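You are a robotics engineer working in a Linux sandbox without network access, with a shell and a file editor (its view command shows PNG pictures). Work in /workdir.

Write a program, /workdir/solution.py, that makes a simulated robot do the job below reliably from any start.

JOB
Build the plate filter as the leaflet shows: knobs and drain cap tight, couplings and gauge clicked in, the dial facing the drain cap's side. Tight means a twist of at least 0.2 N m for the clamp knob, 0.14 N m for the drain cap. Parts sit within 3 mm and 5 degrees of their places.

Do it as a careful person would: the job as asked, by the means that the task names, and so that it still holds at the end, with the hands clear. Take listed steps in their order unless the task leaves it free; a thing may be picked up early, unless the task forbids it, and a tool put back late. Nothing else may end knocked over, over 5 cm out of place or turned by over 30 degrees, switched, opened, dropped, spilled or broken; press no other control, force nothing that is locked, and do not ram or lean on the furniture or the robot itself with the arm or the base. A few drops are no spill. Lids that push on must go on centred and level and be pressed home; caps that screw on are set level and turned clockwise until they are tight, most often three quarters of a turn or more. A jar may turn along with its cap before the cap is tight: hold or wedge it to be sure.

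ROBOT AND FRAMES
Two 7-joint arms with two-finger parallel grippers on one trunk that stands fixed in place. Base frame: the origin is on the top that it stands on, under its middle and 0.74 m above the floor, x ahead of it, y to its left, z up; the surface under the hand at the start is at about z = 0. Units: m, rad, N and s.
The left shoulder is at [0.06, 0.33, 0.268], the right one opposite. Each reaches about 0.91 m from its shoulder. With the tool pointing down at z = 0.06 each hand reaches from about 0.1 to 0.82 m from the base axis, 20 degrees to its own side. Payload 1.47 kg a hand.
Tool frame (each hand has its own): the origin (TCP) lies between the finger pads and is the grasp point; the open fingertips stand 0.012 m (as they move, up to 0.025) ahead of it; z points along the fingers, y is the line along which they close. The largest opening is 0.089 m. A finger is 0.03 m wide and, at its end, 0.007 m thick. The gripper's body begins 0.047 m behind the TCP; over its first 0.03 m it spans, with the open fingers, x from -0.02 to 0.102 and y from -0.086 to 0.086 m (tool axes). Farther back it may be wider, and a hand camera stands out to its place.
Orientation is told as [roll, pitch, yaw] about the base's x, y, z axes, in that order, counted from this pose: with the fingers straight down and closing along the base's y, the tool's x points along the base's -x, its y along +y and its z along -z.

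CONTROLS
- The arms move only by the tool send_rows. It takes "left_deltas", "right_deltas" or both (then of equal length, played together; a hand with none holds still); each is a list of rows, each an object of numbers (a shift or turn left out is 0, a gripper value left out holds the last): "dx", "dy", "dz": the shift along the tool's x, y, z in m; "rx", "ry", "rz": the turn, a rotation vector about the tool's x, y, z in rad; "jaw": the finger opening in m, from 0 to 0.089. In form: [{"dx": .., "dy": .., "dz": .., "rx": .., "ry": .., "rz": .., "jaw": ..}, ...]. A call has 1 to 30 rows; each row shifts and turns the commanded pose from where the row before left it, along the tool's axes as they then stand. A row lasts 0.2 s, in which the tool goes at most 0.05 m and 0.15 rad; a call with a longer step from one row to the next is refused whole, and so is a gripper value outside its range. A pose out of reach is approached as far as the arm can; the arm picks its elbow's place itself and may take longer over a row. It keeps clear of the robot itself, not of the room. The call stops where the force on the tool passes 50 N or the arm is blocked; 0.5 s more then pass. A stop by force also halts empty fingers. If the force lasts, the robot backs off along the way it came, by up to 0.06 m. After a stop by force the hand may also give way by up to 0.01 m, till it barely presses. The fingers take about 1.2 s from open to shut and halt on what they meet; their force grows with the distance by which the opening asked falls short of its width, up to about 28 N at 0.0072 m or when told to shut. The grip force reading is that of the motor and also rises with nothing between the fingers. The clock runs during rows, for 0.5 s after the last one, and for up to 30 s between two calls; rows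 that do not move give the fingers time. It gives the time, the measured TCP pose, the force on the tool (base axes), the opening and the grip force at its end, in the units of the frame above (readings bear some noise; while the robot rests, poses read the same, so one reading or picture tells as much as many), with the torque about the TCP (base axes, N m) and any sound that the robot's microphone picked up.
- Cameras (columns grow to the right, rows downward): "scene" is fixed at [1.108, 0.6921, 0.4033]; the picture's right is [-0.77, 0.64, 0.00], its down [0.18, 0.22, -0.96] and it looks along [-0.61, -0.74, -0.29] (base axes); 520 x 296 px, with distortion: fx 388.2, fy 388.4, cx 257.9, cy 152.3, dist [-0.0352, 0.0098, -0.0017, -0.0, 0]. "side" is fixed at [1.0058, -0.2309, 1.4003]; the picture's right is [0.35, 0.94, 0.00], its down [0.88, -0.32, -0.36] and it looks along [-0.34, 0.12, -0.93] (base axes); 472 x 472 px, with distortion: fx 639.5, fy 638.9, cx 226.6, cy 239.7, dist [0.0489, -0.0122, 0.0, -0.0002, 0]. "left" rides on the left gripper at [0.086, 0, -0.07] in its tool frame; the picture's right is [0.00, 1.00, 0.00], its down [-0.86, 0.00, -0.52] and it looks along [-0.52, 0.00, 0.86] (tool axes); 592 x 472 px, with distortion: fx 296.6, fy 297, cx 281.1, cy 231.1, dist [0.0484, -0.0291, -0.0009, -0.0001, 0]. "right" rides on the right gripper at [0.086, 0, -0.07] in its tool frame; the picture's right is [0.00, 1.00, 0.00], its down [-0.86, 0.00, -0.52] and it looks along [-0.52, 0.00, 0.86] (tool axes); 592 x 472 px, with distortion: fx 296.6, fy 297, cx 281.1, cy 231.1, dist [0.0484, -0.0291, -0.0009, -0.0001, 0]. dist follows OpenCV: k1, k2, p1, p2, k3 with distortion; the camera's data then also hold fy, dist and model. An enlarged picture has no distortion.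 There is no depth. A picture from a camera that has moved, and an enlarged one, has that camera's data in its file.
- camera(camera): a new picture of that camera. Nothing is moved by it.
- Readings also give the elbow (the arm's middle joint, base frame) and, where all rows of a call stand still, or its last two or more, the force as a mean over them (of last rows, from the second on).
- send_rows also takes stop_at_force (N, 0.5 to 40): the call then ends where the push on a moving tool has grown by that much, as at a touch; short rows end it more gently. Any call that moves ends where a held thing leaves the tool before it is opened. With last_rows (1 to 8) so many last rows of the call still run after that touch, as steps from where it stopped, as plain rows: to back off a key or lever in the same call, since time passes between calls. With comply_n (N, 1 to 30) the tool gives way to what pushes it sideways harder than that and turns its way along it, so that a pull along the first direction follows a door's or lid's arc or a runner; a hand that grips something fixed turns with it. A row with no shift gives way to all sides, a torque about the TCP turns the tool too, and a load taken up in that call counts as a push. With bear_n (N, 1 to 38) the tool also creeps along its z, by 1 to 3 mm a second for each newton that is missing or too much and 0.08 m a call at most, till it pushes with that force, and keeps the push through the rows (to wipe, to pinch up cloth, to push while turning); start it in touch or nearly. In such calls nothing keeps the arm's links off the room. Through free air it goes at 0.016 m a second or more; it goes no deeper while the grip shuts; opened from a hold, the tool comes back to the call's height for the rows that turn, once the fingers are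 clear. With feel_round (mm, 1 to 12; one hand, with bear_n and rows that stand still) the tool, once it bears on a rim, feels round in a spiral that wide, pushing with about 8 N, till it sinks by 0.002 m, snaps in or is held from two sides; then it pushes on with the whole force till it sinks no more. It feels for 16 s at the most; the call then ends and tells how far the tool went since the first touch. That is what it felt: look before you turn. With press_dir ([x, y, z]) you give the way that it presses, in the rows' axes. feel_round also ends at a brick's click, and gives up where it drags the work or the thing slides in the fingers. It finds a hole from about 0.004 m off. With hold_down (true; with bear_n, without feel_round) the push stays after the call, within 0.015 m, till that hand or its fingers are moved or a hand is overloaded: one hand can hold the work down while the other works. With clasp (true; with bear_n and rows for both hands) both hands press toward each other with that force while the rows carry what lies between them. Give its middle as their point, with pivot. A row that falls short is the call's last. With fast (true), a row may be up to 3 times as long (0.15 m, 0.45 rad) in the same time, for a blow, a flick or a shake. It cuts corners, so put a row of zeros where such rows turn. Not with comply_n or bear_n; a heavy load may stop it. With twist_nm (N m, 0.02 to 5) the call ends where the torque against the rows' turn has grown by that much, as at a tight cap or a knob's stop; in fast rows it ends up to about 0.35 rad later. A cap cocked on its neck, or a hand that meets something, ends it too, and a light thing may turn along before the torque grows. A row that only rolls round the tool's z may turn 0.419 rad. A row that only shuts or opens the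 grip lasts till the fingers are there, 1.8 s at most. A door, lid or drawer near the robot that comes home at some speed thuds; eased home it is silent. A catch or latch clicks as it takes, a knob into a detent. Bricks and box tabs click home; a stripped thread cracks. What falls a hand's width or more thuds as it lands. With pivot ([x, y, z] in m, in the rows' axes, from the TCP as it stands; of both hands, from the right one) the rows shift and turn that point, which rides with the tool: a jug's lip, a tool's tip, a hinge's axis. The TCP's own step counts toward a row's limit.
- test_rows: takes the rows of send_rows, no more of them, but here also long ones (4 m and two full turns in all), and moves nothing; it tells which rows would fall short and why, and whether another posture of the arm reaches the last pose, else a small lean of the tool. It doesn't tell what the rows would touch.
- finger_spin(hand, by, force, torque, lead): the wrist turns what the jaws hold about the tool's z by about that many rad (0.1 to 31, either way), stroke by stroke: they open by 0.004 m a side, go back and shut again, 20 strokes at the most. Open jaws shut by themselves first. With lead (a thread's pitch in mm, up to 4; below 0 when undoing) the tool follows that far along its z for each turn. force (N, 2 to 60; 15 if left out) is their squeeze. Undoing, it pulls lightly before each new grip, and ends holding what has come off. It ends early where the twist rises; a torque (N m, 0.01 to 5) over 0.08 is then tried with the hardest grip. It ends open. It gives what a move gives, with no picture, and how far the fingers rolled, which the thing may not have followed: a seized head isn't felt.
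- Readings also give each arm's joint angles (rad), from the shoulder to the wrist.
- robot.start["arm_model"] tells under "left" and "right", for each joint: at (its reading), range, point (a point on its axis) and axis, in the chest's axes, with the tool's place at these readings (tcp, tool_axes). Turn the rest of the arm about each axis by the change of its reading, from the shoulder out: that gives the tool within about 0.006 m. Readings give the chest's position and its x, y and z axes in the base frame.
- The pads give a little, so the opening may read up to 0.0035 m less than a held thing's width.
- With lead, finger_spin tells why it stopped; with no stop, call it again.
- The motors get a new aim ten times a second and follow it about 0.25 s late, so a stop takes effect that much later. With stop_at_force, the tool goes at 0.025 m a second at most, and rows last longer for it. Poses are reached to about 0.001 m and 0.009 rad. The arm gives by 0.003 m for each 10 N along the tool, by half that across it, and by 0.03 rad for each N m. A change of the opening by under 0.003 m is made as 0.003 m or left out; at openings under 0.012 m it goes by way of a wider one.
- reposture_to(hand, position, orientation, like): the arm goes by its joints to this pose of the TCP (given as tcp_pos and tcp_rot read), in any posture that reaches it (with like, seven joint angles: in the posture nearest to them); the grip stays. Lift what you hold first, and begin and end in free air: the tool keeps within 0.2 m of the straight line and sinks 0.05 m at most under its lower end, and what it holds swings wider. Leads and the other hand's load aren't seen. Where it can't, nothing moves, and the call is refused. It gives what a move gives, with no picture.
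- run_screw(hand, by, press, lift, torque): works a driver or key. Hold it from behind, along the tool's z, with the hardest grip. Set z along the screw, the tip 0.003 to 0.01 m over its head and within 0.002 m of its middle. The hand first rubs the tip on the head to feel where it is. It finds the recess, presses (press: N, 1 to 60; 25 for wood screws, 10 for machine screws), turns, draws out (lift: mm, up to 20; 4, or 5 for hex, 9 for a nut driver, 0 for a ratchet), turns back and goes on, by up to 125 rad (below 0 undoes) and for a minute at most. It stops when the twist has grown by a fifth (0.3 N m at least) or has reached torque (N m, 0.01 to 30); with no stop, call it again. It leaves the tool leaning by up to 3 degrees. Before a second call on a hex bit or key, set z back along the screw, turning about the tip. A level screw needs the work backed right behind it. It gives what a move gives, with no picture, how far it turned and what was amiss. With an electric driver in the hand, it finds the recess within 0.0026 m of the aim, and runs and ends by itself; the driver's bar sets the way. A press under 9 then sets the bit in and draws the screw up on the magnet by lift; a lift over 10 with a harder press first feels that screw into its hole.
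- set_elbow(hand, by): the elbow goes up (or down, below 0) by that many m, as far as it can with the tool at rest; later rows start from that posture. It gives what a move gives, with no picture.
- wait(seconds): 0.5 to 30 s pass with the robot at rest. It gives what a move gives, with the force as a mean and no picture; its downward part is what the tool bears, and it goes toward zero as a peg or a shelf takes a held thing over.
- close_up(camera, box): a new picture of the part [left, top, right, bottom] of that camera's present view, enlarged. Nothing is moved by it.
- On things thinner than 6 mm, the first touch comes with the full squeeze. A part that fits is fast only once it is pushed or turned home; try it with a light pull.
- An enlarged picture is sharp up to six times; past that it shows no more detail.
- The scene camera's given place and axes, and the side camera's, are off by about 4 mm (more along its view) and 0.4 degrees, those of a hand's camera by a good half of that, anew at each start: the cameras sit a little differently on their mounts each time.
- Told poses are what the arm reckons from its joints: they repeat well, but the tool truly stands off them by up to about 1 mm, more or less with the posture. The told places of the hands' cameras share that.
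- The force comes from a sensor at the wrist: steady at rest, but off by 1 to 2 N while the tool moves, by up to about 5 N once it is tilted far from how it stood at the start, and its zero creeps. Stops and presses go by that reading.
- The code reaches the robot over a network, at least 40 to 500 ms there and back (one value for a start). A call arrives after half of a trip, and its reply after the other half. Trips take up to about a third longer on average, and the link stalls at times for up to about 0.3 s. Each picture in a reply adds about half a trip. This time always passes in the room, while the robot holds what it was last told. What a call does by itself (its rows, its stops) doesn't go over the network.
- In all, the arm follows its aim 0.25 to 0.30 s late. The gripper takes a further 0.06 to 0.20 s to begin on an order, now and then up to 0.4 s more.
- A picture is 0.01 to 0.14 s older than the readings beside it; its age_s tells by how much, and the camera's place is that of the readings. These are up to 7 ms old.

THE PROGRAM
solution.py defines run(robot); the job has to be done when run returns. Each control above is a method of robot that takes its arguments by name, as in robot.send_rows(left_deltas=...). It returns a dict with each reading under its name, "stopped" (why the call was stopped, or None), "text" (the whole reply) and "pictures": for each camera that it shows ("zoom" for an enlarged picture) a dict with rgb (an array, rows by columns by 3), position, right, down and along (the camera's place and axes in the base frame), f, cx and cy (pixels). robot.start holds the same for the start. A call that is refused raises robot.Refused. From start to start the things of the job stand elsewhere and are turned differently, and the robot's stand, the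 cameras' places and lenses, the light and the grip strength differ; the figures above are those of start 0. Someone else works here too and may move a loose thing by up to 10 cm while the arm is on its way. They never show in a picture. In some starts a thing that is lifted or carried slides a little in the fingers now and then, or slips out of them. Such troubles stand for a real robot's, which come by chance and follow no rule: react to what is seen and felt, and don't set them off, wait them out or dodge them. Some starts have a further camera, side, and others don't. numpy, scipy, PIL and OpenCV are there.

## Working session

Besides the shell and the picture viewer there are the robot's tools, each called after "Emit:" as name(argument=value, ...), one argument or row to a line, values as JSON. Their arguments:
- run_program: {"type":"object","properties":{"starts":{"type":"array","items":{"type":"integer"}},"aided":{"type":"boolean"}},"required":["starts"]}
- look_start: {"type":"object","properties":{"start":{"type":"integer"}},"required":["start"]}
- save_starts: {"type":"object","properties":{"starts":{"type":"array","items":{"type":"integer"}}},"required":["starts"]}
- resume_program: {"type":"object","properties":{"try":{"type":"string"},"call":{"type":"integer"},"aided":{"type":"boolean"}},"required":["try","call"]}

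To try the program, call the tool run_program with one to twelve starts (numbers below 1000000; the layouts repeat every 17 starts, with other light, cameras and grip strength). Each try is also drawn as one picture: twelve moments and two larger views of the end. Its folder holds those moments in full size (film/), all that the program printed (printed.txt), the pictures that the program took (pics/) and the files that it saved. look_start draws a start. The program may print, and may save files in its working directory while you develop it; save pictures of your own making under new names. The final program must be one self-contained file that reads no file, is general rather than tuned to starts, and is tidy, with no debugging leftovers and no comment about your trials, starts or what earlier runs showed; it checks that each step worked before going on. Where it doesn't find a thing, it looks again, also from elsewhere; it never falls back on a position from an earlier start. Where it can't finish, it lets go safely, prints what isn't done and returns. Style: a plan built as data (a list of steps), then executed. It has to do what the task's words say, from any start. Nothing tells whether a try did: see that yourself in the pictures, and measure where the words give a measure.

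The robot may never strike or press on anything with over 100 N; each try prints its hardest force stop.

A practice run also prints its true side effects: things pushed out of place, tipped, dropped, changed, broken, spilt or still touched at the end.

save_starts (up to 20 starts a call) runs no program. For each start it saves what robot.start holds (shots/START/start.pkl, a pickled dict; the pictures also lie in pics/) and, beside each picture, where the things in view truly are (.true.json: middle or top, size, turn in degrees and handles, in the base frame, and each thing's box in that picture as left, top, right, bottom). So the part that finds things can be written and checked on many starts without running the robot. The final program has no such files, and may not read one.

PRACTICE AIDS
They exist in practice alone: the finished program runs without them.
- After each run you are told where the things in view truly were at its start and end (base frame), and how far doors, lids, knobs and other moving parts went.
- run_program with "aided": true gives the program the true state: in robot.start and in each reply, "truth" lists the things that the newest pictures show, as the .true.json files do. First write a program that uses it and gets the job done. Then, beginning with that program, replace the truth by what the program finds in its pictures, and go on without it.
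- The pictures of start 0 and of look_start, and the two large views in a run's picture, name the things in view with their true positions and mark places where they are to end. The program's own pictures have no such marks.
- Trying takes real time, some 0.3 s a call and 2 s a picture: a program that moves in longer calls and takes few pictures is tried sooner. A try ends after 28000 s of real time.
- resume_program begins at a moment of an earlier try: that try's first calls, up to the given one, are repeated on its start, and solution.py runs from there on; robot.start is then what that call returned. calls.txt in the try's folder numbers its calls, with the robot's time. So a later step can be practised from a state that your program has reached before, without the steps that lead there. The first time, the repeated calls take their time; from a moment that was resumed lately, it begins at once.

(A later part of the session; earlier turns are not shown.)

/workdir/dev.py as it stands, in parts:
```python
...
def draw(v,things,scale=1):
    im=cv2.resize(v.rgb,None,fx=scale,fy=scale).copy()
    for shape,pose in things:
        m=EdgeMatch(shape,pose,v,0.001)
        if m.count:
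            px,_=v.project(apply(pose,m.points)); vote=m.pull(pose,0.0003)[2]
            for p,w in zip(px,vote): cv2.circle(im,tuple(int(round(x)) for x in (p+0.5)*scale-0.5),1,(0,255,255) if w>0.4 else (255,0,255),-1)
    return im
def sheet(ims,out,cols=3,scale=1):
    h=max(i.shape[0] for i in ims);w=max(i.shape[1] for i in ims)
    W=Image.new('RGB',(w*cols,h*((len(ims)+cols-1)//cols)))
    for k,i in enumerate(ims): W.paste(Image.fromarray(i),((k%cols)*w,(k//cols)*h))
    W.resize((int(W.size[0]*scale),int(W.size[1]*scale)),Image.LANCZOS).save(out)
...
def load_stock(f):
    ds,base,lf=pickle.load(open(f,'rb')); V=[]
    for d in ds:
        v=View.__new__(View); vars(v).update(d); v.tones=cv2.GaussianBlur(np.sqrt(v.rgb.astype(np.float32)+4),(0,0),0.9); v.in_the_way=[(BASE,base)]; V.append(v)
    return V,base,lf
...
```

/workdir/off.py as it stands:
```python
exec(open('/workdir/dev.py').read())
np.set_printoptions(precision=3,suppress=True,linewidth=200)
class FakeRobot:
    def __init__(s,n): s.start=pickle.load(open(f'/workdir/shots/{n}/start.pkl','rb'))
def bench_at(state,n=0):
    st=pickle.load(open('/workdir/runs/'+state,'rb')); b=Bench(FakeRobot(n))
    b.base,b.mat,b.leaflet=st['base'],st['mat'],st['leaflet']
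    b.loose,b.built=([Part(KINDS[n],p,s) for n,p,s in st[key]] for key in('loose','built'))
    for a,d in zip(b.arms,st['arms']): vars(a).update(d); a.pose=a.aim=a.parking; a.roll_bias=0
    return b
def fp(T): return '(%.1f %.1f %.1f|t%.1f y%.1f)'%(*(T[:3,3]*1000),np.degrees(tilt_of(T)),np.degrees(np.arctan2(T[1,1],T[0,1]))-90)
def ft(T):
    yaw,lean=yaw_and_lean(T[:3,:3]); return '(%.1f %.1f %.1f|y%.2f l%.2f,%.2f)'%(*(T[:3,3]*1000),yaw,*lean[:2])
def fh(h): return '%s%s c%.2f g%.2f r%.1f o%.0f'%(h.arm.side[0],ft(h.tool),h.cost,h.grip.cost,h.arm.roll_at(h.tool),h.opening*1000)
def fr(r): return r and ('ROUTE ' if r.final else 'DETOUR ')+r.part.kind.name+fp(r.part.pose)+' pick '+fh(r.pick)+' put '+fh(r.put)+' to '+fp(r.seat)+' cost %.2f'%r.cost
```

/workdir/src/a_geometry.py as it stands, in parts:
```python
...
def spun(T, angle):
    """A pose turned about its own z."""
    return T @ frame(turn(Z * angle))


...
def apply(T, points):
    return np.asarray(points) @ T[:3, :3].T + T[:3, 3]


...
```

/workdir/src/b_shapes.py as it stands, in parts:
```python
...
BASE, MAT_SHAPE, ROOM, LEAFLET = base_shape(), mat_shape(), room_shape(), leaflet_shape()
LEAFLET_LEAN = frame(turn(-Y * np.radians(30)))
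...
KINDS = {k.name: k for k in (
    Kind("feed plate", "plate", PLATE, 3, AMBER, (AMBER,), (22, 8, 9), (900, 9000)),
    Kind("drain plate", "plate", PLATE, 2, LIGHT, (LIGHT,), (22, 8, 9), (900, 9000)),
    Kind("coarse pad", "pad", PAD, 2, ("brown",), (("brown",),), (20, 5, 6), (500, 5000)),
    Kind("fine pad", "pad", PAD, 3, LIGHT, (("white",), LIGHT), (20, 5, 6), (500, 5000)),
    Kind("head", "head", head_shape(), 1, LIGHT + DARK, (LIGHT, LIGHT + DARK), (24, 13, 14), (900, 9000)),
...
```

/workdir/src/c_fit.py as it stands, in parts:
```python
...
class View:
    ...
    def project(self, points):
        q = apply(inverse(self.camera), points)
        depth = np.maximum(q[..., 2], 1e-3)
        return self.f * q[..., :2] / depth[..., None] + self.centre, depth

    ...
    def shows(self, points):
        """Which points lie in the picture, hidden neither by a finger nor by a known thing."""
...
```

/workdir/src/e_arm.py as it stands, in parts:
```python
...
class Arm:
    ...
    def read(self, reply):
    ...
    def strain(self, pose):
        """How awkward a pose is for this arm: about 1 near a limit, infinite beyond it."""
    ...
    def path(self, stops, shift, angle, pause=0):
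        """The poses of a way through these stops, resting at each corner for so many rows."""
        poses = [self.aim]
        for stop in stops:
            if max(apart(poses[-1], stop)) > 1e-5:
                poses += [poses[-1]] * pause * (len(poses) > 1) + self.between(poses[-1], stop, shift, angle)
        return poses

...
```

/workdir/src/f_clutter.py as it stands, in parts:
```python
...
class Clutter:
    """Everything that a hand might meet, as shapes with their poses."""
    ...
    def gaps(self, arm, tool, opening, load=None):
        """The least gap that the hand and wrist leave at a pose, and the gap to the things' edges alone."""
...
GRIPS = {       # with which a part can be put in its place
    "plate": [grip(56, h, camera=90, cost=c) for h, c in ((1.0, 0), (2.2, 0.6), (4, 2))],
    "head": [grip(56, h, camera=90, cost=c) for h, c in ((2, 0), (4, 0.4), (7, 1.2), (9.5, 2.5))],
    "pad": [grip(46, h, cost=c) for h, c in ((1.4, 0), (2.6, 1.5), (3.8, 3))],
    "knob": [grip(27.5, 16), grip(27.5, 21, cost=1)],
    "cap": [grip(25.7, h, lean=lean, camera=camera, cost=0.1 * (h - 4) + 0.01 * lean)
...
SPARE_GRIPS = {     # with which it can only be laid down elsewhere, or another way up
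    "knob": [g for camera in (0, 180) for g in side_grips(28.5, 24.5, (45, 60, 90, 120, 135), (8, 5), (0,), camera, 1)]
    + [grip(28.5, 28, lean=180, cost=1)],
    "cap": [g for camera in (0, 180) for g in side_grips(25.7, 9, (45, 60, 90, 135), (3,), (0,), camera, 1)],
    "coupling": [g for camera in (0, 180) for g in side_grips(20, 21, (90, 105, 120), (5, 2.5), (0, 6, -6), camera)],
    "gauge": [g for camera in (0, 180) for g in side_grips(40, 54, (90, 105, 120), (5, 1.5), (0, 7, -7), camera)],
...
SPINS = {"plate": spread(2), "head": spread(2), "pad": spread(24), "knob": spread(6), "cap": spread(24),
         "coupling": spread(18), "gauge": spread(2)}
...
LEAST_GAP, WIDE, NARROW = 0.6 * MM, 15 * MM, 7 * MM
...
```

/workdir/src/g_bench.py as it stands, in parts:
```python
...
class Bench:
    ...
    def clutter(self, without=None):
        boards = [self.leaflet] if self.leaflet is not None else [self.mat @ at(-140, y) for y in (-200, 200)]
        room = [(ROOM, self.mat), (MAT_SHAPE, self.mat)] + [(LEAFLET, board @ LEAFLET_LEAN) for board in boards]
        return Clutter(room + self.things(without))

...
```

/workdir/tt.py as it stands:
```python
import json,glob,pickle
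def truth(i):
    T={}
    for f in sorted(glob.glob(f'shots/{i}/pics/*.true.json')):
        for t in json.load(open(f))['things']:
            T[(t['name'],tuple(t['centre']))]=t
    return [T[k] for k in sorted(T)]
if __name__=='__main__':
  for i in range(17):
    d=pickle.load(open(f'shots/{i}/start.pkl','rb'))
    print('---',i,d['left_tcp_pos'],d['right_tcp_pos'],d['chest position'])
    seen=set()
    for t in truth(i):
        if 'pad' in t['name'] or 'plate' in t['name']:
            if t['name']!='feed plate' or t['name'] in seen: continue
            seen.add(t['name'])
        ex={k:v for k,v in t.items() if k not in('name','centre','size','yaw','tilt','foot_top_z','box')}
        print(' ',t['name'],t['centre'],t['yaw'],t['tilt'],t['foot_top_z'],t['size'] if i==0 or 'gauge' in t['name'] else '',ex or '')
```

```bash
cd /workdir; cat > q.py <<'E'
exec(open('off.py').read())
b=bench_at('032_start3/step21.pkl',3)
g=[p for p in b.loose if p.kind.name=='gauge'][0]
print(fp(g.pose),g.pose, g.score, fp(b.leaflet), fp(b.mat))
cl=b.clutter(g)
names=['ROOM','MAT','LEAF','BASE']+[p.kind.name for p in b.loose+b.built if p is not g]
things=[(ROOM,b.mat),(MAT_SHAPE,b.mat),(LEAFLET,b.leaflet@LEAFLET_LEAN)]
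for gr in GRIPS['gauge']+SPARE_GRIPS['gauge']:
  for spin in SPINS['gauge']:
    t=spun(g.pose,spin)@gr.tool
    a=b.arms[0]
    if np.isfinite(a.strain(t)):
        print(ft(t),'%.2f'%a.strain(t),[round(Clutter([th]).gaps(a,t,gr.width+NARROW)[0]*1000,1) for th in things], round(cl.gaps(a,t,gr.width+NARROW)[0]*1000,1))
E
python q.py; ls runs/032_start3 | head -50; ls runs/032_start3/film
```

```text
(327.7 311.7 7.1|t89.9 y-74.7) [[-0.018  0.964  0.264  0.328]
 [-0.006  0.264 -0.964  0.312]
 [-1.    -0.019  0.001  0.007]
 [ 0.     0.     0.     1.   ]] 0.6293415906439762 (324.8 -44.7 0.0|t0.0 y-3.0) (498.8 19.3 8.0|t0.0 y0.0)
(344.3 252.4 28.6|y1.83 l0.67,0.20) 1.66 [np.float64(0.4), np.float64(-1.5), np.float64(12.5)] -1.5
(345.1 249.5 26.0|y1.83 l0.67,0.20) 1.68 [np.float64(-2.2), np.float64(-2.7), np.float64(9.5)] -2.7
(344.7 251.2 30.1|y1.83 l0.67,0.20) 1.66 [np.float64(1.9), np.float64(-1.5), np.float64(11.2)] -1.5
(345.5 248.2 27.5|y1.83 l0.67,0.20) 1.67 [np.float64(-0.7), np.float64(-2.7), np.float64(8.3)] -2.7
(343.3 256.2 29.6|y1.83 l0.50,0.15) 1.36 [np.float64(1.2), np.float64(-1.5), np.float64(22.4)] -1.5
(344.2 252.8 27.6|y1.83 l0.50,0.15) 1.38 [np.float64(-0.8), np.float64(-1.5), np.float64(20.2)] -1.5
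(343.6 255.2 31.3|y1.83 l0.50,0.15) 1.35 [np.float64(2.9), np.float64(-1.5), np.float64(22.4)] -1.5
(344.5 251.8 29.3|y1.83 l0.50,0.15) 1.37 [np.float64(0.9), np.float64(-1.5), np.float64(20.2)] -1.5
(345.1 249.6 27.3|y1.83 l0.80,0.23) 1.87 [np.float64(-0.1), np.float64(-1.5), np.float64(3.8)] -1.5
(345.7 247.0 24.4|y1.83 l0.80,0.23) 1.88 [np.float64(-3.1), np.float64(-3.1), np.float64(2.9)] -3.1
(345.5 248.2 28.7|y1.83 l0.80,0.23) 1.86 [np.float64(1.2), np.float64(-1.5), np.float64(4.9)] -1.5
(346.2 245.6 25.7|y1.83 l0.80,0.23) 1.88 [np.float64(-1.7), np.float64(-3.0), np.float64(2.9)] -3.0
(342.3 260.0 29.9|y1.84 l0.33,0.11) 1.00 [np.float64(2.1), np.float64(-1.3), np.float64(27.5)] -1.3
(343.3 256.3 28.5|y1.84 l0.33,0.11) 1.02 [np.float64(0.7), np.float64(-1.5), np.float64(27.8)] -1.5
(342.5 259.3 31.7|y1.84 l0.33,0.11) 0.99 [np.float64(4.0), np.float64(-1.3), np.float64(28.6)] -1.3
(343.5 255.7 30.4|y1.84 l0.33,0.11) 1.01 [np.float64(2.6), np.float64(-2.3), np.float64(29.0)] -2.3
(343.4 256.1 29.2|y-1.31 l0.47,0.15) 0.13 [np.float64(0.9), np.float64(-1.5), np.float64(23.8)] -1.5
(344.3 252.6 27.3|y-1.31 l0.47,0.15) 0.13 [np.float64(-1.0), np.float64(-2.1), np.float64(21.3)] -2.1
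(343.6 255.2 31.0|y-1.31 l0.47,0.15) 0.13 [np.float64(2.6), np.float64(-1.5), np.float64(23.8)] -1.5
(344.5 251.7 29.1|y-1.31 l0.47,0.15) 0.13 [np.float64(0.8), np.float64(-2.1), np.float64(21.3)] -2.1
(342.6 258.7 29.5|y-1.31 l0.35,0.11) 0.10 [np.float64(1.6), np.float64(-1.5), np.float64(27.4)] -1.5
(343.6 255.1 28.1|y-1.31 l0.35,0.11) 0.10 [np.float64(0.2), np.float64(-1.5), np.float64(27.6)] -1.5
(342.9 258.0 31.4|y-1.31 l0.35,0.11) 0.10 [np.float64(3.5), np.float64(-1.6), np.float64(28.5)] -1.6
(343.8 254.4 29.9|y-1.31 l0.35,0.11) 0.10 [np.float64(2.1), np.float64(-2.1), np.float64(28.8)] -2.1
(342.0 260.9 29.5|y-1.31 l0.25,0.09) 0.07 [np.float64(2.4), np.float64(-1.5), np.float64(28.4)] -1.5
(343.0 257.2 28.5|y-1.31 l0.25,0.09) 0.07 [np.float64(1.3), np.float64(-1.6), np.float64(28.3)] -1.6
(342.2 260.5 31.4|y-1.31 l0.25,0.09) 0.07 [np.float64(4.3), np.float64(-1.7), np.float64(29.5)] -1.7
(343.2 256.7 30.4|y-1.31 l0.25,0.09) 0.07 [np.float64(3.3), np.float64(-2.7), np.float64(29.5)] -2.7
(342.3 259.7 26.4|y1.84 l-0.01,0.02) 0.73 [np.float64(2.3), np.float64(-3.0), 30.0] -3.0
(340.5 266.5 26.4|y1.84 l-0.01,0.02) 0.73 [np.float64(2.3), np.float64(-1.7), 30.0] -1.7
(344.2 253.0 26.4|y1.84 l-0.01,0.02) 0.74 [np.float64(2.4), np.float64(-3.0), 30.0] -3.0
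(342.4 259.7 29.9|y1.84 l-0.01,0.02) 0.66 [np.float64(5.8), np.float64(-2.1), 30.0] -2.1
(340.5 266.5 29.9|y1.84 l-0.01,0.02) 0.65 [np.float64(5.8), np.float64(-1.8), 30.0] -1.8
(344.2 253.0 29.9|y1.84 l-0.01,0.02) 0.66 [np.float64(5.9), np.float64(-2.1), 30.0] -2.1
(339.7 269.0 23.8|y1.84 l-0.51,-0.12) 0.94 [np.float64(-4.6), np.float64(-3.0), 30.0] -4.6
(338.0 274.8 20.3|y1.84 l-0.51,-0.12) 0.93 [np.float64(-8.1), np.float64(-3.1), 30.0] -8.1
(341.4 263.2 27.3|y1.84 l-0.51,-0.12) 0.95 [np.float64(-1.1), np.float64(-1.6), 30.0] -1.6
(339.3 270.7 26.8|y1.84 l-0.51,-0.12) 0.91 [np.float64(-1.6), np.float64(-0.6), 30.0] -1.6
(337.6 276.5 23.3|y1.84 l-0.51,-0.12) 0.89 [np.float64(-5.1), np.float64(-1.6), 30.0] -5.1
(341.0 264.9 30.3|y1.84 l-0.51,-0.12) 0.92 [np.float64(1.9), np.float64(-0.4), 30.0] -0.4
(342.3 259.7 26.4|y-1.30 l-0.01,0.02) 0.57 [np.float64(2.3), np.float64(-3.0), 30.0] -3.0
(344.2 253.0 26.4|y-1.30 l-0.01,0.02) 0.55 [np.float64(2.4), np.float64(-3.0), 30.0] -3.0
(340.5 266.5 26.4|y-1.30 l-0.01,0.02) 0.59 [np.float64(2.3), np.float64(-1.7), 30.0] -1.7
(342.4 259.7 29.9|y-1.30 l-0.01,0.02) 0.50 [np.float64(5.8), np.float64(-2.1), 30.0] -2.1
(344.2 253.0 29.9|y-1.30 l-0.01,0.02) 0.49 [np.float64(5.9), np.float64(-2.1), 30.0] -2.1
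(340.5 266.5 29.9|y-1.30 l-0.01,0.02) 0.52 [np.float64(5.8), np.float64(-1.8), 30.0] -1.8
(339.7 269.0 23.8|y-1.30 l-0.51,-0.12) 0.94 [np.float64(-4.6), np.float64(-3.0), 30.0] -4.6
(341.4 263.2 27.3|y-1.30 l-0.51,-0.12) 0.95 [np.float64(-1.1), np.float64(-1.6), 30.0] -1.6
(338.0 274.8 20.3|y-1.30 l-0.51,-0.12) 0.93 [np.float64(-8.1), np.float64(-3.1), 30.0] -8.1
(339.3 270.7 26.8|y-1.30 l-0.51,-0.12) 0.91 [np.float64(-1.6), np.float64(-0.6), 30.0] -1.6
(341.0 264.9 30.3|y-1.30 l-0.51,-0.12) 0.92 [np.float64(1.9), np.float64(-0.4), 30.0] -0.4
(337.6 276.5 23.3|y-1.30 l-0.51,-0.12) 0.89 [np.float64(-5.1), np.float64(-1.6), 30.0] -5.1
calls.txt
dbg.txt
film
film.png
fits
pics
printed.txt
solution.py
step00.pkl
step01.pkl
step02.pkl
step03.pkl
step04.pkl
step05.pkl
step06.pkl
step07.pkl
step08.pkl
step09.pkl
step10.pkl
step11.pkl
step12.pkl
step13.pkl
step14.pkl
step15.pkl
step16.pkl
step17.pkl
step18.pkl
step19.pkl
step20.pkl
step21.pkl
stock0082.pkl
stock0112.pkl
00_0s.png
01_51s.png
02_91s.png
03_177s.png
04_284s.png
05_394s.png
06_608s.png
07_795s.png
08_979s.png
09_1207s.png
10_1410s.png
11_1651s.png
```

```bash
cd /workdir; grep -n -i gauge runs/032_start3/dbg.txt | cut -c1-400 | tail; python - <<'E'
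from PIL import Image
im=Image.open('/workdir/shots/3/pics/000_side.png') if __import__('os').path.exists('/workdir/shots/3/pics/000_side.png') else None
print(im and im.size)
E
ls shots/3/pics; python - <<'E'
exec(open('/workdir/dev.py').read())
V,base,lf=load_stock('/workdir/runs/032_start3/stock0082.pkl')
st=pickle.load(open('/workdir/runs/032_start3/step21.pkl','rb'))
g=[p for n,p,s in st['loose'] if n=='gauge'][0]
K=KINDS['gauge']
vs=[v for v in V if v.shows(apply(g,K.shape.middle)[None]).all()]
ims=[]
for v in vs:
    c=v.project(apply(g,K.shape.middle))[0].astype(int); im=draw(v,[(K.shape,g)],2); 
    x,y=c*2; ims.append(im[max(y-150,0):y+150,max(x-150,0):x+150]); ims.append(cv2.resize(v.rgb,None,fx=2,fy=2)[max(y-150,0):y+150,max(x-150,0):x+150])
sheet(ims,'/workdir/v/a.png',4)
E
```

```text
12:  82   101  158 stock cpu16.4 MISSING ['red coupling'] fine pad 0.92 (567.0 249.1 15.4|t2.4 y2.3); feed plate 0.88 (533.5 -170.6 15.0|t0.4 y-0.1); feed plate 0.88 (533.3 -315.6 15.6|t1.0 y-0.1); fine pad 0.83 (647.2 169.0 14.6|t1.3 y-2.7); coarse pad 0.83 (566.9 169.2 14.7|t0.8 y0.9); drain plate 0.80 (633.7 -170.6 14.3|t1.1 y0.1); fine pad 0.78 (647.2 248.9 15.7|t2.7 y1.2); drain plate 0.78 (6
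13: 112   146  208 stock cpu1.6 MISSING [] fine pad 0.92 (567.0 249.1 15.4|t2.4 y2.3); feed plate 0.88 (533.5 -170.6 15.0|t0.4 y-0.1); feed plate 0.88 (533.3 -315.6 15.6|t1.0 y-0.1); fine pad 0.83 (647.2 169.0 14.6|t1.3 y-2.7); coarse pad 0.83 (566.9 169.2 14.7|t0.8 y0.9); drain plate 0.80 (633.7 -170.6 14.3|t1.1 y0.1); fine pad 0.78 (647.2 248.9 15.7|t2.7 y1.2); drain plate 0.78 (633.7 -315.4 14.
402: 969  1631 2494 === STEP 21 gauge in the head
403: 969  1631 2497 TROUBLE Trouble('there is no clear way to take the gauge to its place')
406: 971  1636 2502 TROUBLE Trouble('there is no clear way to take the gauge to its place')
409: 973  1641 2508 TROUBLE Trouble('there is no clear way to take the gauge to its place')
(472, 472)
000_left.json
000_left.png
000_left.true.json
000_right.json
000_right.png
000_right.true.json
000_scene.json
000_scene.png
000_scene.true.json
000_side.json
000_side.png
000_side.true.json
```

View /workdir/v/a.png

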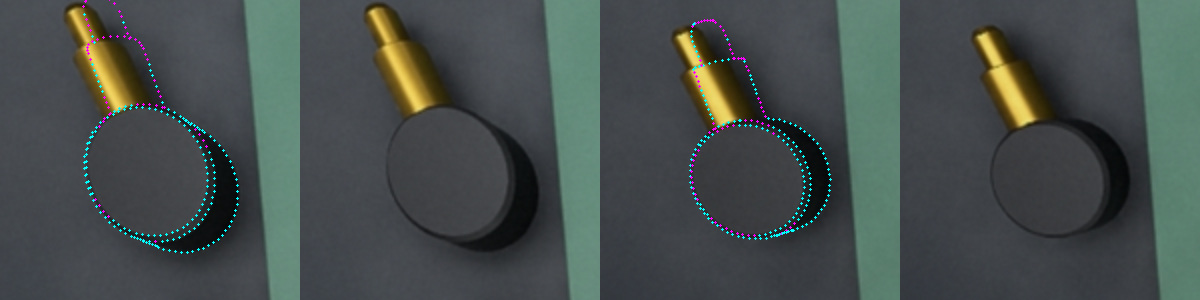

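```bash
cd /workdir; for r in 1 3 4 7; do echo == $r; grep -n -E "leant|ELBOW|REPOSTURE" runs/032_start$r/dbg.txt | cut -c1-260 | head -14; cat runs/032_start$r/printed.txt | tail -5 | cut -c1-200; done; python - <<'E'
import pickle
d=pickle.load(open('/workdir/shots/0/start.pkl','rb'))
for s in ('left','right'): print(d['arm_model'][s])
E
```

```text
== 1
6:  41    58   74  ELBOW left [-0.0512, 0.2971, 0.5421] [-0.333, -0.576, -0.098, 2.154, -0.054, 1.564, -1.016] []
7:  53    76   97  ELBOW right [0.097, -0.371, 0.561] [-1.66, 0.241, 2.262, 2.311, -0.302, 0.653, 0.215] []
15:  82   129  179 ELBOW right [-0.0742, -0.3632, 0.532] [-3.046, 0.644, 2.761, 2.154, -0.223, 1.592, -0.82] []
39: 137   230  318 ELBOW left [-0.0539, 0.3119, 0.5419] [-0.234, -0.572, -0.169, 2.149, -0.087, 1.56, -0.981] []
132: 360   614  825 ELBOW right [0.099, -0.2632, 0.555] [-1.368, -0.171, 1.721, 2.499, -0.019, 0.688, 0.874] []
135: 367   629  851 ELBOW right [0.1968, -0.303, 0.5309] [-0.061, 0.344, 0.733, 1.874, -0.267, 1.026, -0.782] []
first knob on its rod: the knob would not go down into place
second knob on its rod: there is no clear way to take the knob to its place
second knob on its rod: there is no clear way to take the knob to its place
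second knob on its rod: there is no clear way to take the knob to its place
== 3
6:  48    59   82  ELBOW left [-0.056, 0.3079, 0.5409] [-0.253, -0.581, -0.155, 2.149, -0.084, 1.573, -0.981] []
10:  69    87  118 ELBOW right [-0.0759, -0.3899, 0.5261] [-2.887, 0.675, 2.663, 2.14, -0.288, 1.62, -0.745] []
84: 285   419  564 ELBOW left [-0.0529, 0.3049, 0.542] [-0.278, -0.574, -0.141, 2.155, -0.072, 1.557, -0.997] []
107: 338   503  674 ELBOW left [-0.0629, 0.3341, 0.5389] [-0.08, -0.593, -0.271, 2.147, -0.15, 1.578, -0.906] []
168: 505   789 1119 ELBOW left [0.2131, 0.2632, 0.5141] [0.272, 0.433, 0.475, 1.503, -0.199, 1.25, -2.421] []
276: 788  1334 1956 send9  r(570.8 -64.2 77.2|y1.740 l1.295,0.222) r-2.31 q3 0.8 e0.39 F[ 0.4  0.8 -2.4] T0.06 w19.6 ['the right upper arm leant on something, up to 28 N']
277: 789  1336 1959 ELBOW right [0.3082, -0.3591, 0.431] [-0.182, 0.824, 0.323, 1.744, 1.173, 1.244, -2.477] ['the right upper arm leant on something, up to 14 N']
299: 827  1403 2086 ELBOW right [-0.068, -0.3501, 0.5359] [0.021, -0.616, -0.333, 2.145, -0.19, 1.587, -0.853] []
305: 846  1439 2126 ELBOW left [0.3298, 0.3591, 0.3899] [-0.169, 0.981, 0.318, 1.367, 0.754, 1.51, -2.327] []
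blue coupling clicked in: the blue coupling has not clicked in
blue coupling clicked in: the blue coupling did not stay in its seat
gauge in the head: there is no clear way to take the gauge to its place
gauge in the head: there is no clear way to take the gauge to its place
gauge in the head: there is no clear way to take the gauge to its place
== 4
6:  37    37   52  ELBOW left [-0.069, 0.351, 0.536] [0.026, -0.618, -0.339, 2.145, -0.194, 1.592, -0.855] []
7:  44    48   65  ELBOW right [0.1679, -0.311, 0.5451] [-0.127, 0.223, 0.672, 1.778, -0.148, 1.185, 1.285] []
135: 382   455  814 ELBOW right [0.2121, -0.2391, 0.5072] [0.38, 0.482, 0.559, 1.662, -0.356, 1.374, -0.225] []
layer 1: coarse pad in its plate: the coarse pad would not go down into place
layer 1: coarse pad in its plate: the coarse pad would not go down into place
layer 1: coarse pad in its plate: the coarse pad would not go down into place
== 7
6:  38    42   57  ELBOW left [-0.066, 0.3349, 0.538] [-0.073, -0.606, -0.271, 2.155, -0.155, 1.576, -0.895] []
7:  44    51   69  ELBOW right [0.172, -0.3139, 0.543] [-0.164, 0.239, 0.717, 1.768, -0.164, 1.199, 1.299] []
layer 4: drain plate on the rods: the drain plate slipped out of the fingers
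layer 4: drain plate on the rods: there is no clear way to take the drain plate to its place
layer 4: drain plate on the rods: there is no clear way to take the drain plate to its place
{'at': [0.68766, -0.23248, -0.2412, 2.15758, -0.05864, 1.21056, -2.66896], 'range': [[-3.05433, 3.05433], [-2.02458, 2.05949], [-3.05433, 3.05433], [-0.05236, 3.15905], [-3.05433, 3.05433], [-1.65806, 3.10669], [-3.05433, 3.05433]], 'point': [[0.06, 0.33, 0.0], [0.06, 0.33, 0.0], [0.0078, 0.3728, 0.2852], [0.0541, 0.3511, 0.2969], [0.3657, 0.1965, 0.2486], [0.3657, 0.1965, 0.2486], [0.4334, 0.1619, 0.1516]], 'axis': [[0.0, 0.0, -1.0], [0.6347, 0.7728, 0.0], [0.1781, -0.1462, -0.9731], [0.4367, 0.8979, -0.055], [-0.8329, 0.4267, 0.3524], [0.4559, 0.89, -0.0001], [0.0, 0.0001, 1.0]], 'slides': [False, False, False, False, False, False, False], 'tcp': [0.4334, 0.1619, 0.0018], 'tool_axes': [[-1.0, 0.0007, 0.0], [0.0007, 1.0, -0.0001], [0.0, -0.0001, -1.0]]}
{'at': [1.42454, -0.47735, -0.86184, 2.14484, -0.36634, 1.33745, -2.43124], 'range': [[-3.05433, 3.05433], [-2.02458, 2.05949], [-3.05433, 3.05433], [-0.05236, 3.15905], [-3.05433, 3.05433], [-1.65806, 3.10669], [-3.05433, 3.05433]], 'point': [[0.06, -0.33, 0.0], [0.06, -0.33, 0.0], [0.0404, -0.4632, 0.2603], [0.0842, -0.439, 0.276], [0.3677, -0.2319, 0.2672], [0.3677, -0.2319, 0.2672], [0.4253, -0.1823, 0.1702]], 'axis': [[0.0, 0.0, 1.0], [-0.9893, 0.1458, 0.0], [-0.067, -0.4546, 0.8882], [-0.5458, 0.7619, 0.3488], [0.7377, 0.6343, -0.2311], [-0.6519, 0.7583, 0.0002], [0.0, 0.0003, -1.0]], 'slides': [False, False, False, False, False, False, False], 'tcp': [0.4253, -0.1823, 0.0204], 'tool_axes': [[-1.0, 0.0002, 0.0], [0.0002, 1.0, 0.0003], [0.0, 0.0003, -1.0]]}
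```

```bash
cd /workdir; awk '/=== STEP 12/,/=== STEP 21/' runs/032_start3/dbg.txt | grep -E "STEP|send|ROUTE" | sed -E 's/F\[.*\] T/T/' | cut -c1-170 | awk 'NR%3==0 || /STEP/' | head -70
```

```text
 423   637  871 === STEP 12 first knob on its rod
 431   650  888 ROUTE knob (385.9 89.5 7.6|t0.0 y42.9) pick l(385.9 89.5 48.7|y0.748 l-0.000,-0.000) c0.07 r-1.3 o42 put l(498.5 -22.2 171.6|y1.309 l-0.000,-0.000) c0.14 
 446   672  918 send8 {'stop_at_force': 3.5} l(500.5 -22.3 171.3|y1.297 l0.010,-0.001) r-2.29 q3 0.9 e0.50 T0.01 w27.7 ['stopped in row 8 (left hand): FORCE']
 454   689  950 send15 {'twist_nm': 0.31} l(499.9 -23.2 170.6|y2.627 l-0.001,0.003) r2.37 q3 1.5 e0.41 T0.05 w27.7 
 467   712  985 send1  l(500.5 -23.1 168.4|y0.461 l-0.008,0.004) r-1.43 q3 0.9 e0.50 T0.02 w27.7 
 473   726 1014 send12 {'twist_nm': 0.3} l(500.2 -23.5 167.8|y2.559 l0.001,0.002) r2.44 q3 1.5 e0.41 T0.04 w27.7 
 486   752 1052 send1  l(501.0 -22.7 165.9|y0.461 l0.003,-0.002) r-1.43 q3 0.9 e0.51 T0.02 w27.7 
 492   767 1084 send12 {'twist_nm': 0.28} l(500.0 -23.3 165.4|y2.571 l-0.003,-0.001) r2.43 q3 1.5 e0.42 T0.05 w27.7 
 506   789 1120 === STEP 13 second knob on its rod
 516   806 1136 send9 {'stop_at_force': 4.5} l(460.0 156.7 48.9|y0.566 l0.004,0.000) r-1.05 q3 0.2 e0.54 T0.02 w42.8 
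 527   824 1168 send13 {'bear_n': 3.0} l(500.4 60.9 170.7|y-2.627 l0.001,0.003) r1.93 q3 0.7 e0.54 T0.04 w27.7 
 538   846 1202 send1  l(501.0 61.3 169.0|y1.894 l-0.001,0.002) r-2.47 q3 0.2 e0.54 T0.03 w27.7 
 546   864 1237 send15 {'twist_nm': 0.3} l(500.2 61.6 168.1|y2.961 l-0.004,-0.001) r2.61 q3 0.8 e0.54 T0.04 w27.7 
 555   886 1274 send1  l(500.9 61.9 166.2|y1.915 l0.001,0.004) r-2.49 q3 0.1 e0.54 T0.03 w27.7 
 563   904 1311 send15 {'twist_nm': 0.32} l(500.2 61.5 164.7|y2.959 l-0.005,-0.003) r2.61 q3 0.8 e0.54 T0.03 w27.7 
 575   923 1342 === STEP 14 knobs tight
 583   940 1368 send14 {'twist_nm': 0.36} l(500.7 61.8 162.6|y-1.708 l0.003,-0.007) r1.02 q3 0.6 e0.54 T0.02 w27.7 
 593   959 1400 send14 {'twist_nm': 0.37} l(500.4 -22.8 163.0|y-1.652 l-0.002,-0.004) r0.75 q3 0.7 e0.51 T0.0 w27.7 
 603   977 1432 send14 {'twist_nm': 0.36} l(500.6 61.6 162.6|y-1.707 l-0.003,-0.006) r1.00 q3 0.7 e0.54 T0.01 w27.7 
 613   995 1461 send14 {'twist_nm': 0.37} l(500.5 -23.5 161.9|y-1.652 l-0.000,-0.000) r0.71 q3 0.8 e0.51 T-0.01 w27.7 
 623  1014 1491 send14 {'twist_nm': 0.36} l(500.6 61.2 161.7|y-1.713 l-0.002,-0.003) r0.98 q3 0.8 e0.54 T0.01 w27.7 
 633  1032 1519 send14 {'twist_nm': 0.36} l(500.5 -23.4 161.6|y-1.671 l-0.003,-0.007) r0.69 q3 0.9 e0.50 T0.03 w27.7 
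 642  1051 1554 send14 {'twist_nm': 0.34} l(500.5 61.1 161.1|y-1.709 l-0.004,-0.001) r0.93 q3 0.9 e0.53 T0.23 w27.7 
 652  1072 1597 send14 {'twist_nm': 0.36} l(500.5 -23.1 161.9|y-1.524 l-0.005,-0.002) r0.54 q3 0.9 e0.50 T-0.22 w26.9 ['stopped in row 14 (left hand): the torque grew by 
 662  1088 1617 send14 {'twist_nm': 0.28} l(501.6 61.9 162.0|y0.112 l-0.009,0.001) r-0.80 q3 0.7 e0.54 T-0.26 w26.9 ['stopped in row 3 (left hand): the torque grew by the
 672  1101 1633 send14 {'twist_nm': 0.32} l(501.4 -22.0 162.3|y0.482 l-0.006,-0.003) r-1.34 q3 0.6 e0.52 T-0.3 w26.3 ['stopped in row 3 (left hand): the torque grew by th
 682  1113 1644 === STEP 15 drain cap on the drain
 689  1124 1652 ROUTE drain cap (515.4 385.8 8.3|t0.0 y-0.6) pick l(515.4 385.8 37.5|y-0.000 l-0.000,-0.000) c0.08 r-0.0 o41 put l(567.0 19.7 61.2|y-0.001 l-0.000,-0.000)
 703  1149 1677 send8 {'stop_at_force': 3.5} l(567.2 19.4 61.8|y-0.013 l-0.003,0.004) r-0.76 q3 0.5 e0.47 T0.0 w25.5 ['stopped in row 8 (left hand): FORCE']
 708  1154 1682 === STEP 16 drain cap tight
 717  1170 1698 send1  l(571.3 22.2 63.2|y0.600 l-0.119,0.178) r-1.15 q3 0.4 e0.45 T-0.01 w26.0 
 722  1184 1722 send12 {'twist_nm': 0.27} l(571.7 16.1 62.3|y-0.601 l0.118,0.175) r-0.17 q3 0.5 e0.42 T0.06 w26.0 
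 729  1202 1752 send1  l(572.9 23.3 62.4|y0.600 l-0.118,0.181) r-1.13 q3 0.4 e0.45 T-0.02 w25.5 
 734  1215 1776 send12 {'twist_nm': 0.28} l(572.0 16.0 61.9|y-0.606 l0.118,0.170) r-0.15 q3 0.5 e0.42 T0.05 w26.0 
 741  1233 1804 send1  l(572.7 23.4 61.1|y0.591 l-0.117,0.172) r-1.11 q3 0.4 e0.46 T-0.04 w25.2 
 746  1247 1833 send12 {'twist_nm': 0.29} l(572.0 15.9 61.4|y-0.608 l0.118,0.169) r-0.15 q3 0.5 e0.42 T0.06 w26.0 
 753  1264 1862 send1  l(572.8 23.0 61.4|y0.596 l-0.116,0.179) r-1.12 q3 0.4 e0.45 T0.01 w25.2 
 758  1277 1893 send12 {'twist_nm': 0.27} l(572.8 18.7 60.3|y-0.113 l0.026,0.204) r-0.56 q3 0.5 e0.43 T-0.2 w25.2 ['stopped in row 8 (left hand): the torque grew by the a
 768  1291 1913 === STEP 17 red coupling in its port
 782  1323 1942 send9 {'stop_at_force': 4.5} r(611.4 61.1 40.2|y2.803 l-0.093,-0.230) r-1.81 q3 0.2 e0.42 T-0.04 w34.4 
 795  1342 1974 send8 {'stop_at_force': 3.5} r(569.7 -64.7 66.3|y1.750 l1.309,0.244) r-2.49 q3 0.3 e0.42 T0.06 w19.6 ['stopped in row 5 (right hand): FORCE']
 803  1368 2039 === STEP 18 red coupling clicked in
 810  1381 2049 send8 {'stop_at_force': 3.5} r(563.7 -42.9 109.8|y-0.964 l-0.000,-0.000) r1.29 q3 -0.5 e0.49 T-0.01 w0.0 ['stopped in row 8 (right hand): FORCE']
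 813  1384 2057 send1  r(564.1 -42.9 108.5|y-0.965 l0.005,-0.011) r1.29 q3 -0.5 e0.50 T-0.01 w0.0 
 816  1387 2064 send1  r(563.8 -43.2 107.2|y-0.966 l0.010,-0.018) r1.28 q3 -0.5 e0.50 T-0.01 w0.0 
 819  1390 2072 send1  r(563.4 -43.3 106.4|y-0.966 l0.017,-0.031) r1.28 q3 -0.5 e0.50 T-0.03 w0.0 
 824  1396 2080 === STEP 19 blue coupling in its port
 839  1423 2103 send9 {'stop_at_force': 4.5} l(722.1 227.6 33.9|y2.398 l-0.261,-0.268) r-2.07 q3 -0.1 e0.44 T-0.01 w34.7 
 853  1462 2210 send1 {'bear_n': 9.0, 'feel_round': 3.0, 'press_dir': ''} l(576.8 101.6 65.4|y-2.149 l-1.045,0.600) r2.39 q3 0.4 e0.38 T0.29 w19.6 ['the left tool went si
 859  1469 2223 === STEP 20 blue coupling clicked in
 866  1482 2236 send1  l(565.7 81.2 111.6|y1.091 l-0.001,0.003) r-1.40 q3 -0.4 e0.51 T0.01 w0.0 
 869  1485 2245 send1  l(565.9 81.0 109.8|y1.093 l-0.006,-0.012) r-1.41 q3 -0.4 e0.51 T-0.05 w0.0 
 872  1488 2252 send1  l(564.9 81.1 109.8|y1.094 l-0.011,-0.024) r-1.41 q3 -0.4 e0.51 T-0.02 w0.0 
 875  1491 2259 send1  l(565.1 81.2 108.5|y1.094 l-0.018,-0.030) r-1.40 q3 -0.4 e0.51 T0.01 w0.0 
 878  1494 2267 send1  l(564.9 81.3 107.7|y1.095 l-0.025,-0.044) r-1.40 q3 -0.4 e0.51 T-0.03 w0.0 
 892  1512 2286 send1  l(568.0 82.5 108.6|y1.175 l0.001,-0.004) r-1.49 q3 -0.4 e0.51 T0.01 w0.0 
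 895  1515 2294 send1  l(568.1 82.8 108.3|y1.175 l-0.007,-0.012) r-1.49 q3 -0.4 e0.51 T0.01 w0.0 
 898  1518 2302 send1  l(567.4 83.4 107.2|y1.175 l-0.012,-0.021) r-1.49 q3 -0.4 e0.51 T0.0 w0.0 
 901  1521 2311 send1  l(576.0 80.1 132.7|y1.175 l-0.010,-0.021) r-1.50 q3 -0.4 e0.51 T0.0 w0.0 ['stops so far: 1, the hardest at 50 N']
 907  1528 2316 send9  l(544.6 111.3 193.3|y2.220 l-0.242,-0.186) r-2.38 q3 -0.5 e0.56 T-0.03 w88.8 ['stops so far: 1, the hardest at 50 N']
 913  1535 2322  send3  l(563.2 76.1 232.4|y1.179 l-0.003,-0.002) r-1.57 q3 -0.3 e0.53 T0.0 w88.8 ['stops so far: 1, the hardest at 50 N']
 918  1549 2338 send6  l(581.9 115.2 142.7|y-1.714 l-0.180,0.086) r1.48 q3 0.1 e0.52 T-0.01 w50.1 ['stops so far: 1, the hardest at 50 N']
 922  1557 2348 send6  l(568.3 112.0 107.8|y-1.463 l-0.714,-0.175) r2.14 q3 0.3 e0.53 T-0.08 w34.7 ['stops so far: 1, the hardest at 50 N']
 925  1561 2350 send1  l(561.2 100.0 99.1|y-1.281 l-0.909,-0.304) r2.41 q3 0.4 e0.52 T-0.08 w34.7 ['stops so far: 1, the hardest at 50 N']
 928  1566 2356 send1  l(560.0 99.6 63.7|y-1.273 l-0.901,-0.306) r2.51 q3 0.4 e0.51 T-0.06 w20.7 ['stops so far: 1, the hardest at 50 N']
 933  1572 2373 send1  l(561.6 102.6 86.9|y-1.386 l-0.905,-0.174) r2.33 q3 0.4 e0.51 T-0.07 w19.6 ['stops so far: 1, the hardest at 50 N']
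 936  1576 2382 send8 {'stop_at_force': 3.5} l(561.4 101.9 76.4|y-1.374 l-0.907,-0.176) r2.35 q3 0.4 e0.51 T-0.11 w19.6 ['stops so far: 1, the hardest at 50 N', 'stopped 
 939  1595 2433 send3  l(561.7 103.6 105.1|y-1.418 l-0.944,-0.147) r2.31 q3 0.4 e0.52 T-0.07 w26.9 ['stops so far: 1, the hardest at 50 N']
 943  1600 2437 send6  l(585.7 138.3 131.2|y-1.942 l-0.323,0.133) r1.85 q3 0.3 e0.51 T0.0 w88.8 ['stops so far: 1, the hardest at 50 N']
 948  1608 2444 send1  l(566.0 83.3 124.2|y-0.739 l0.001,0.006) r0.26 q3 0.1 e0.51 T0.0 w0.0 ['stops so far: 1, the hardest at 50 N']
```

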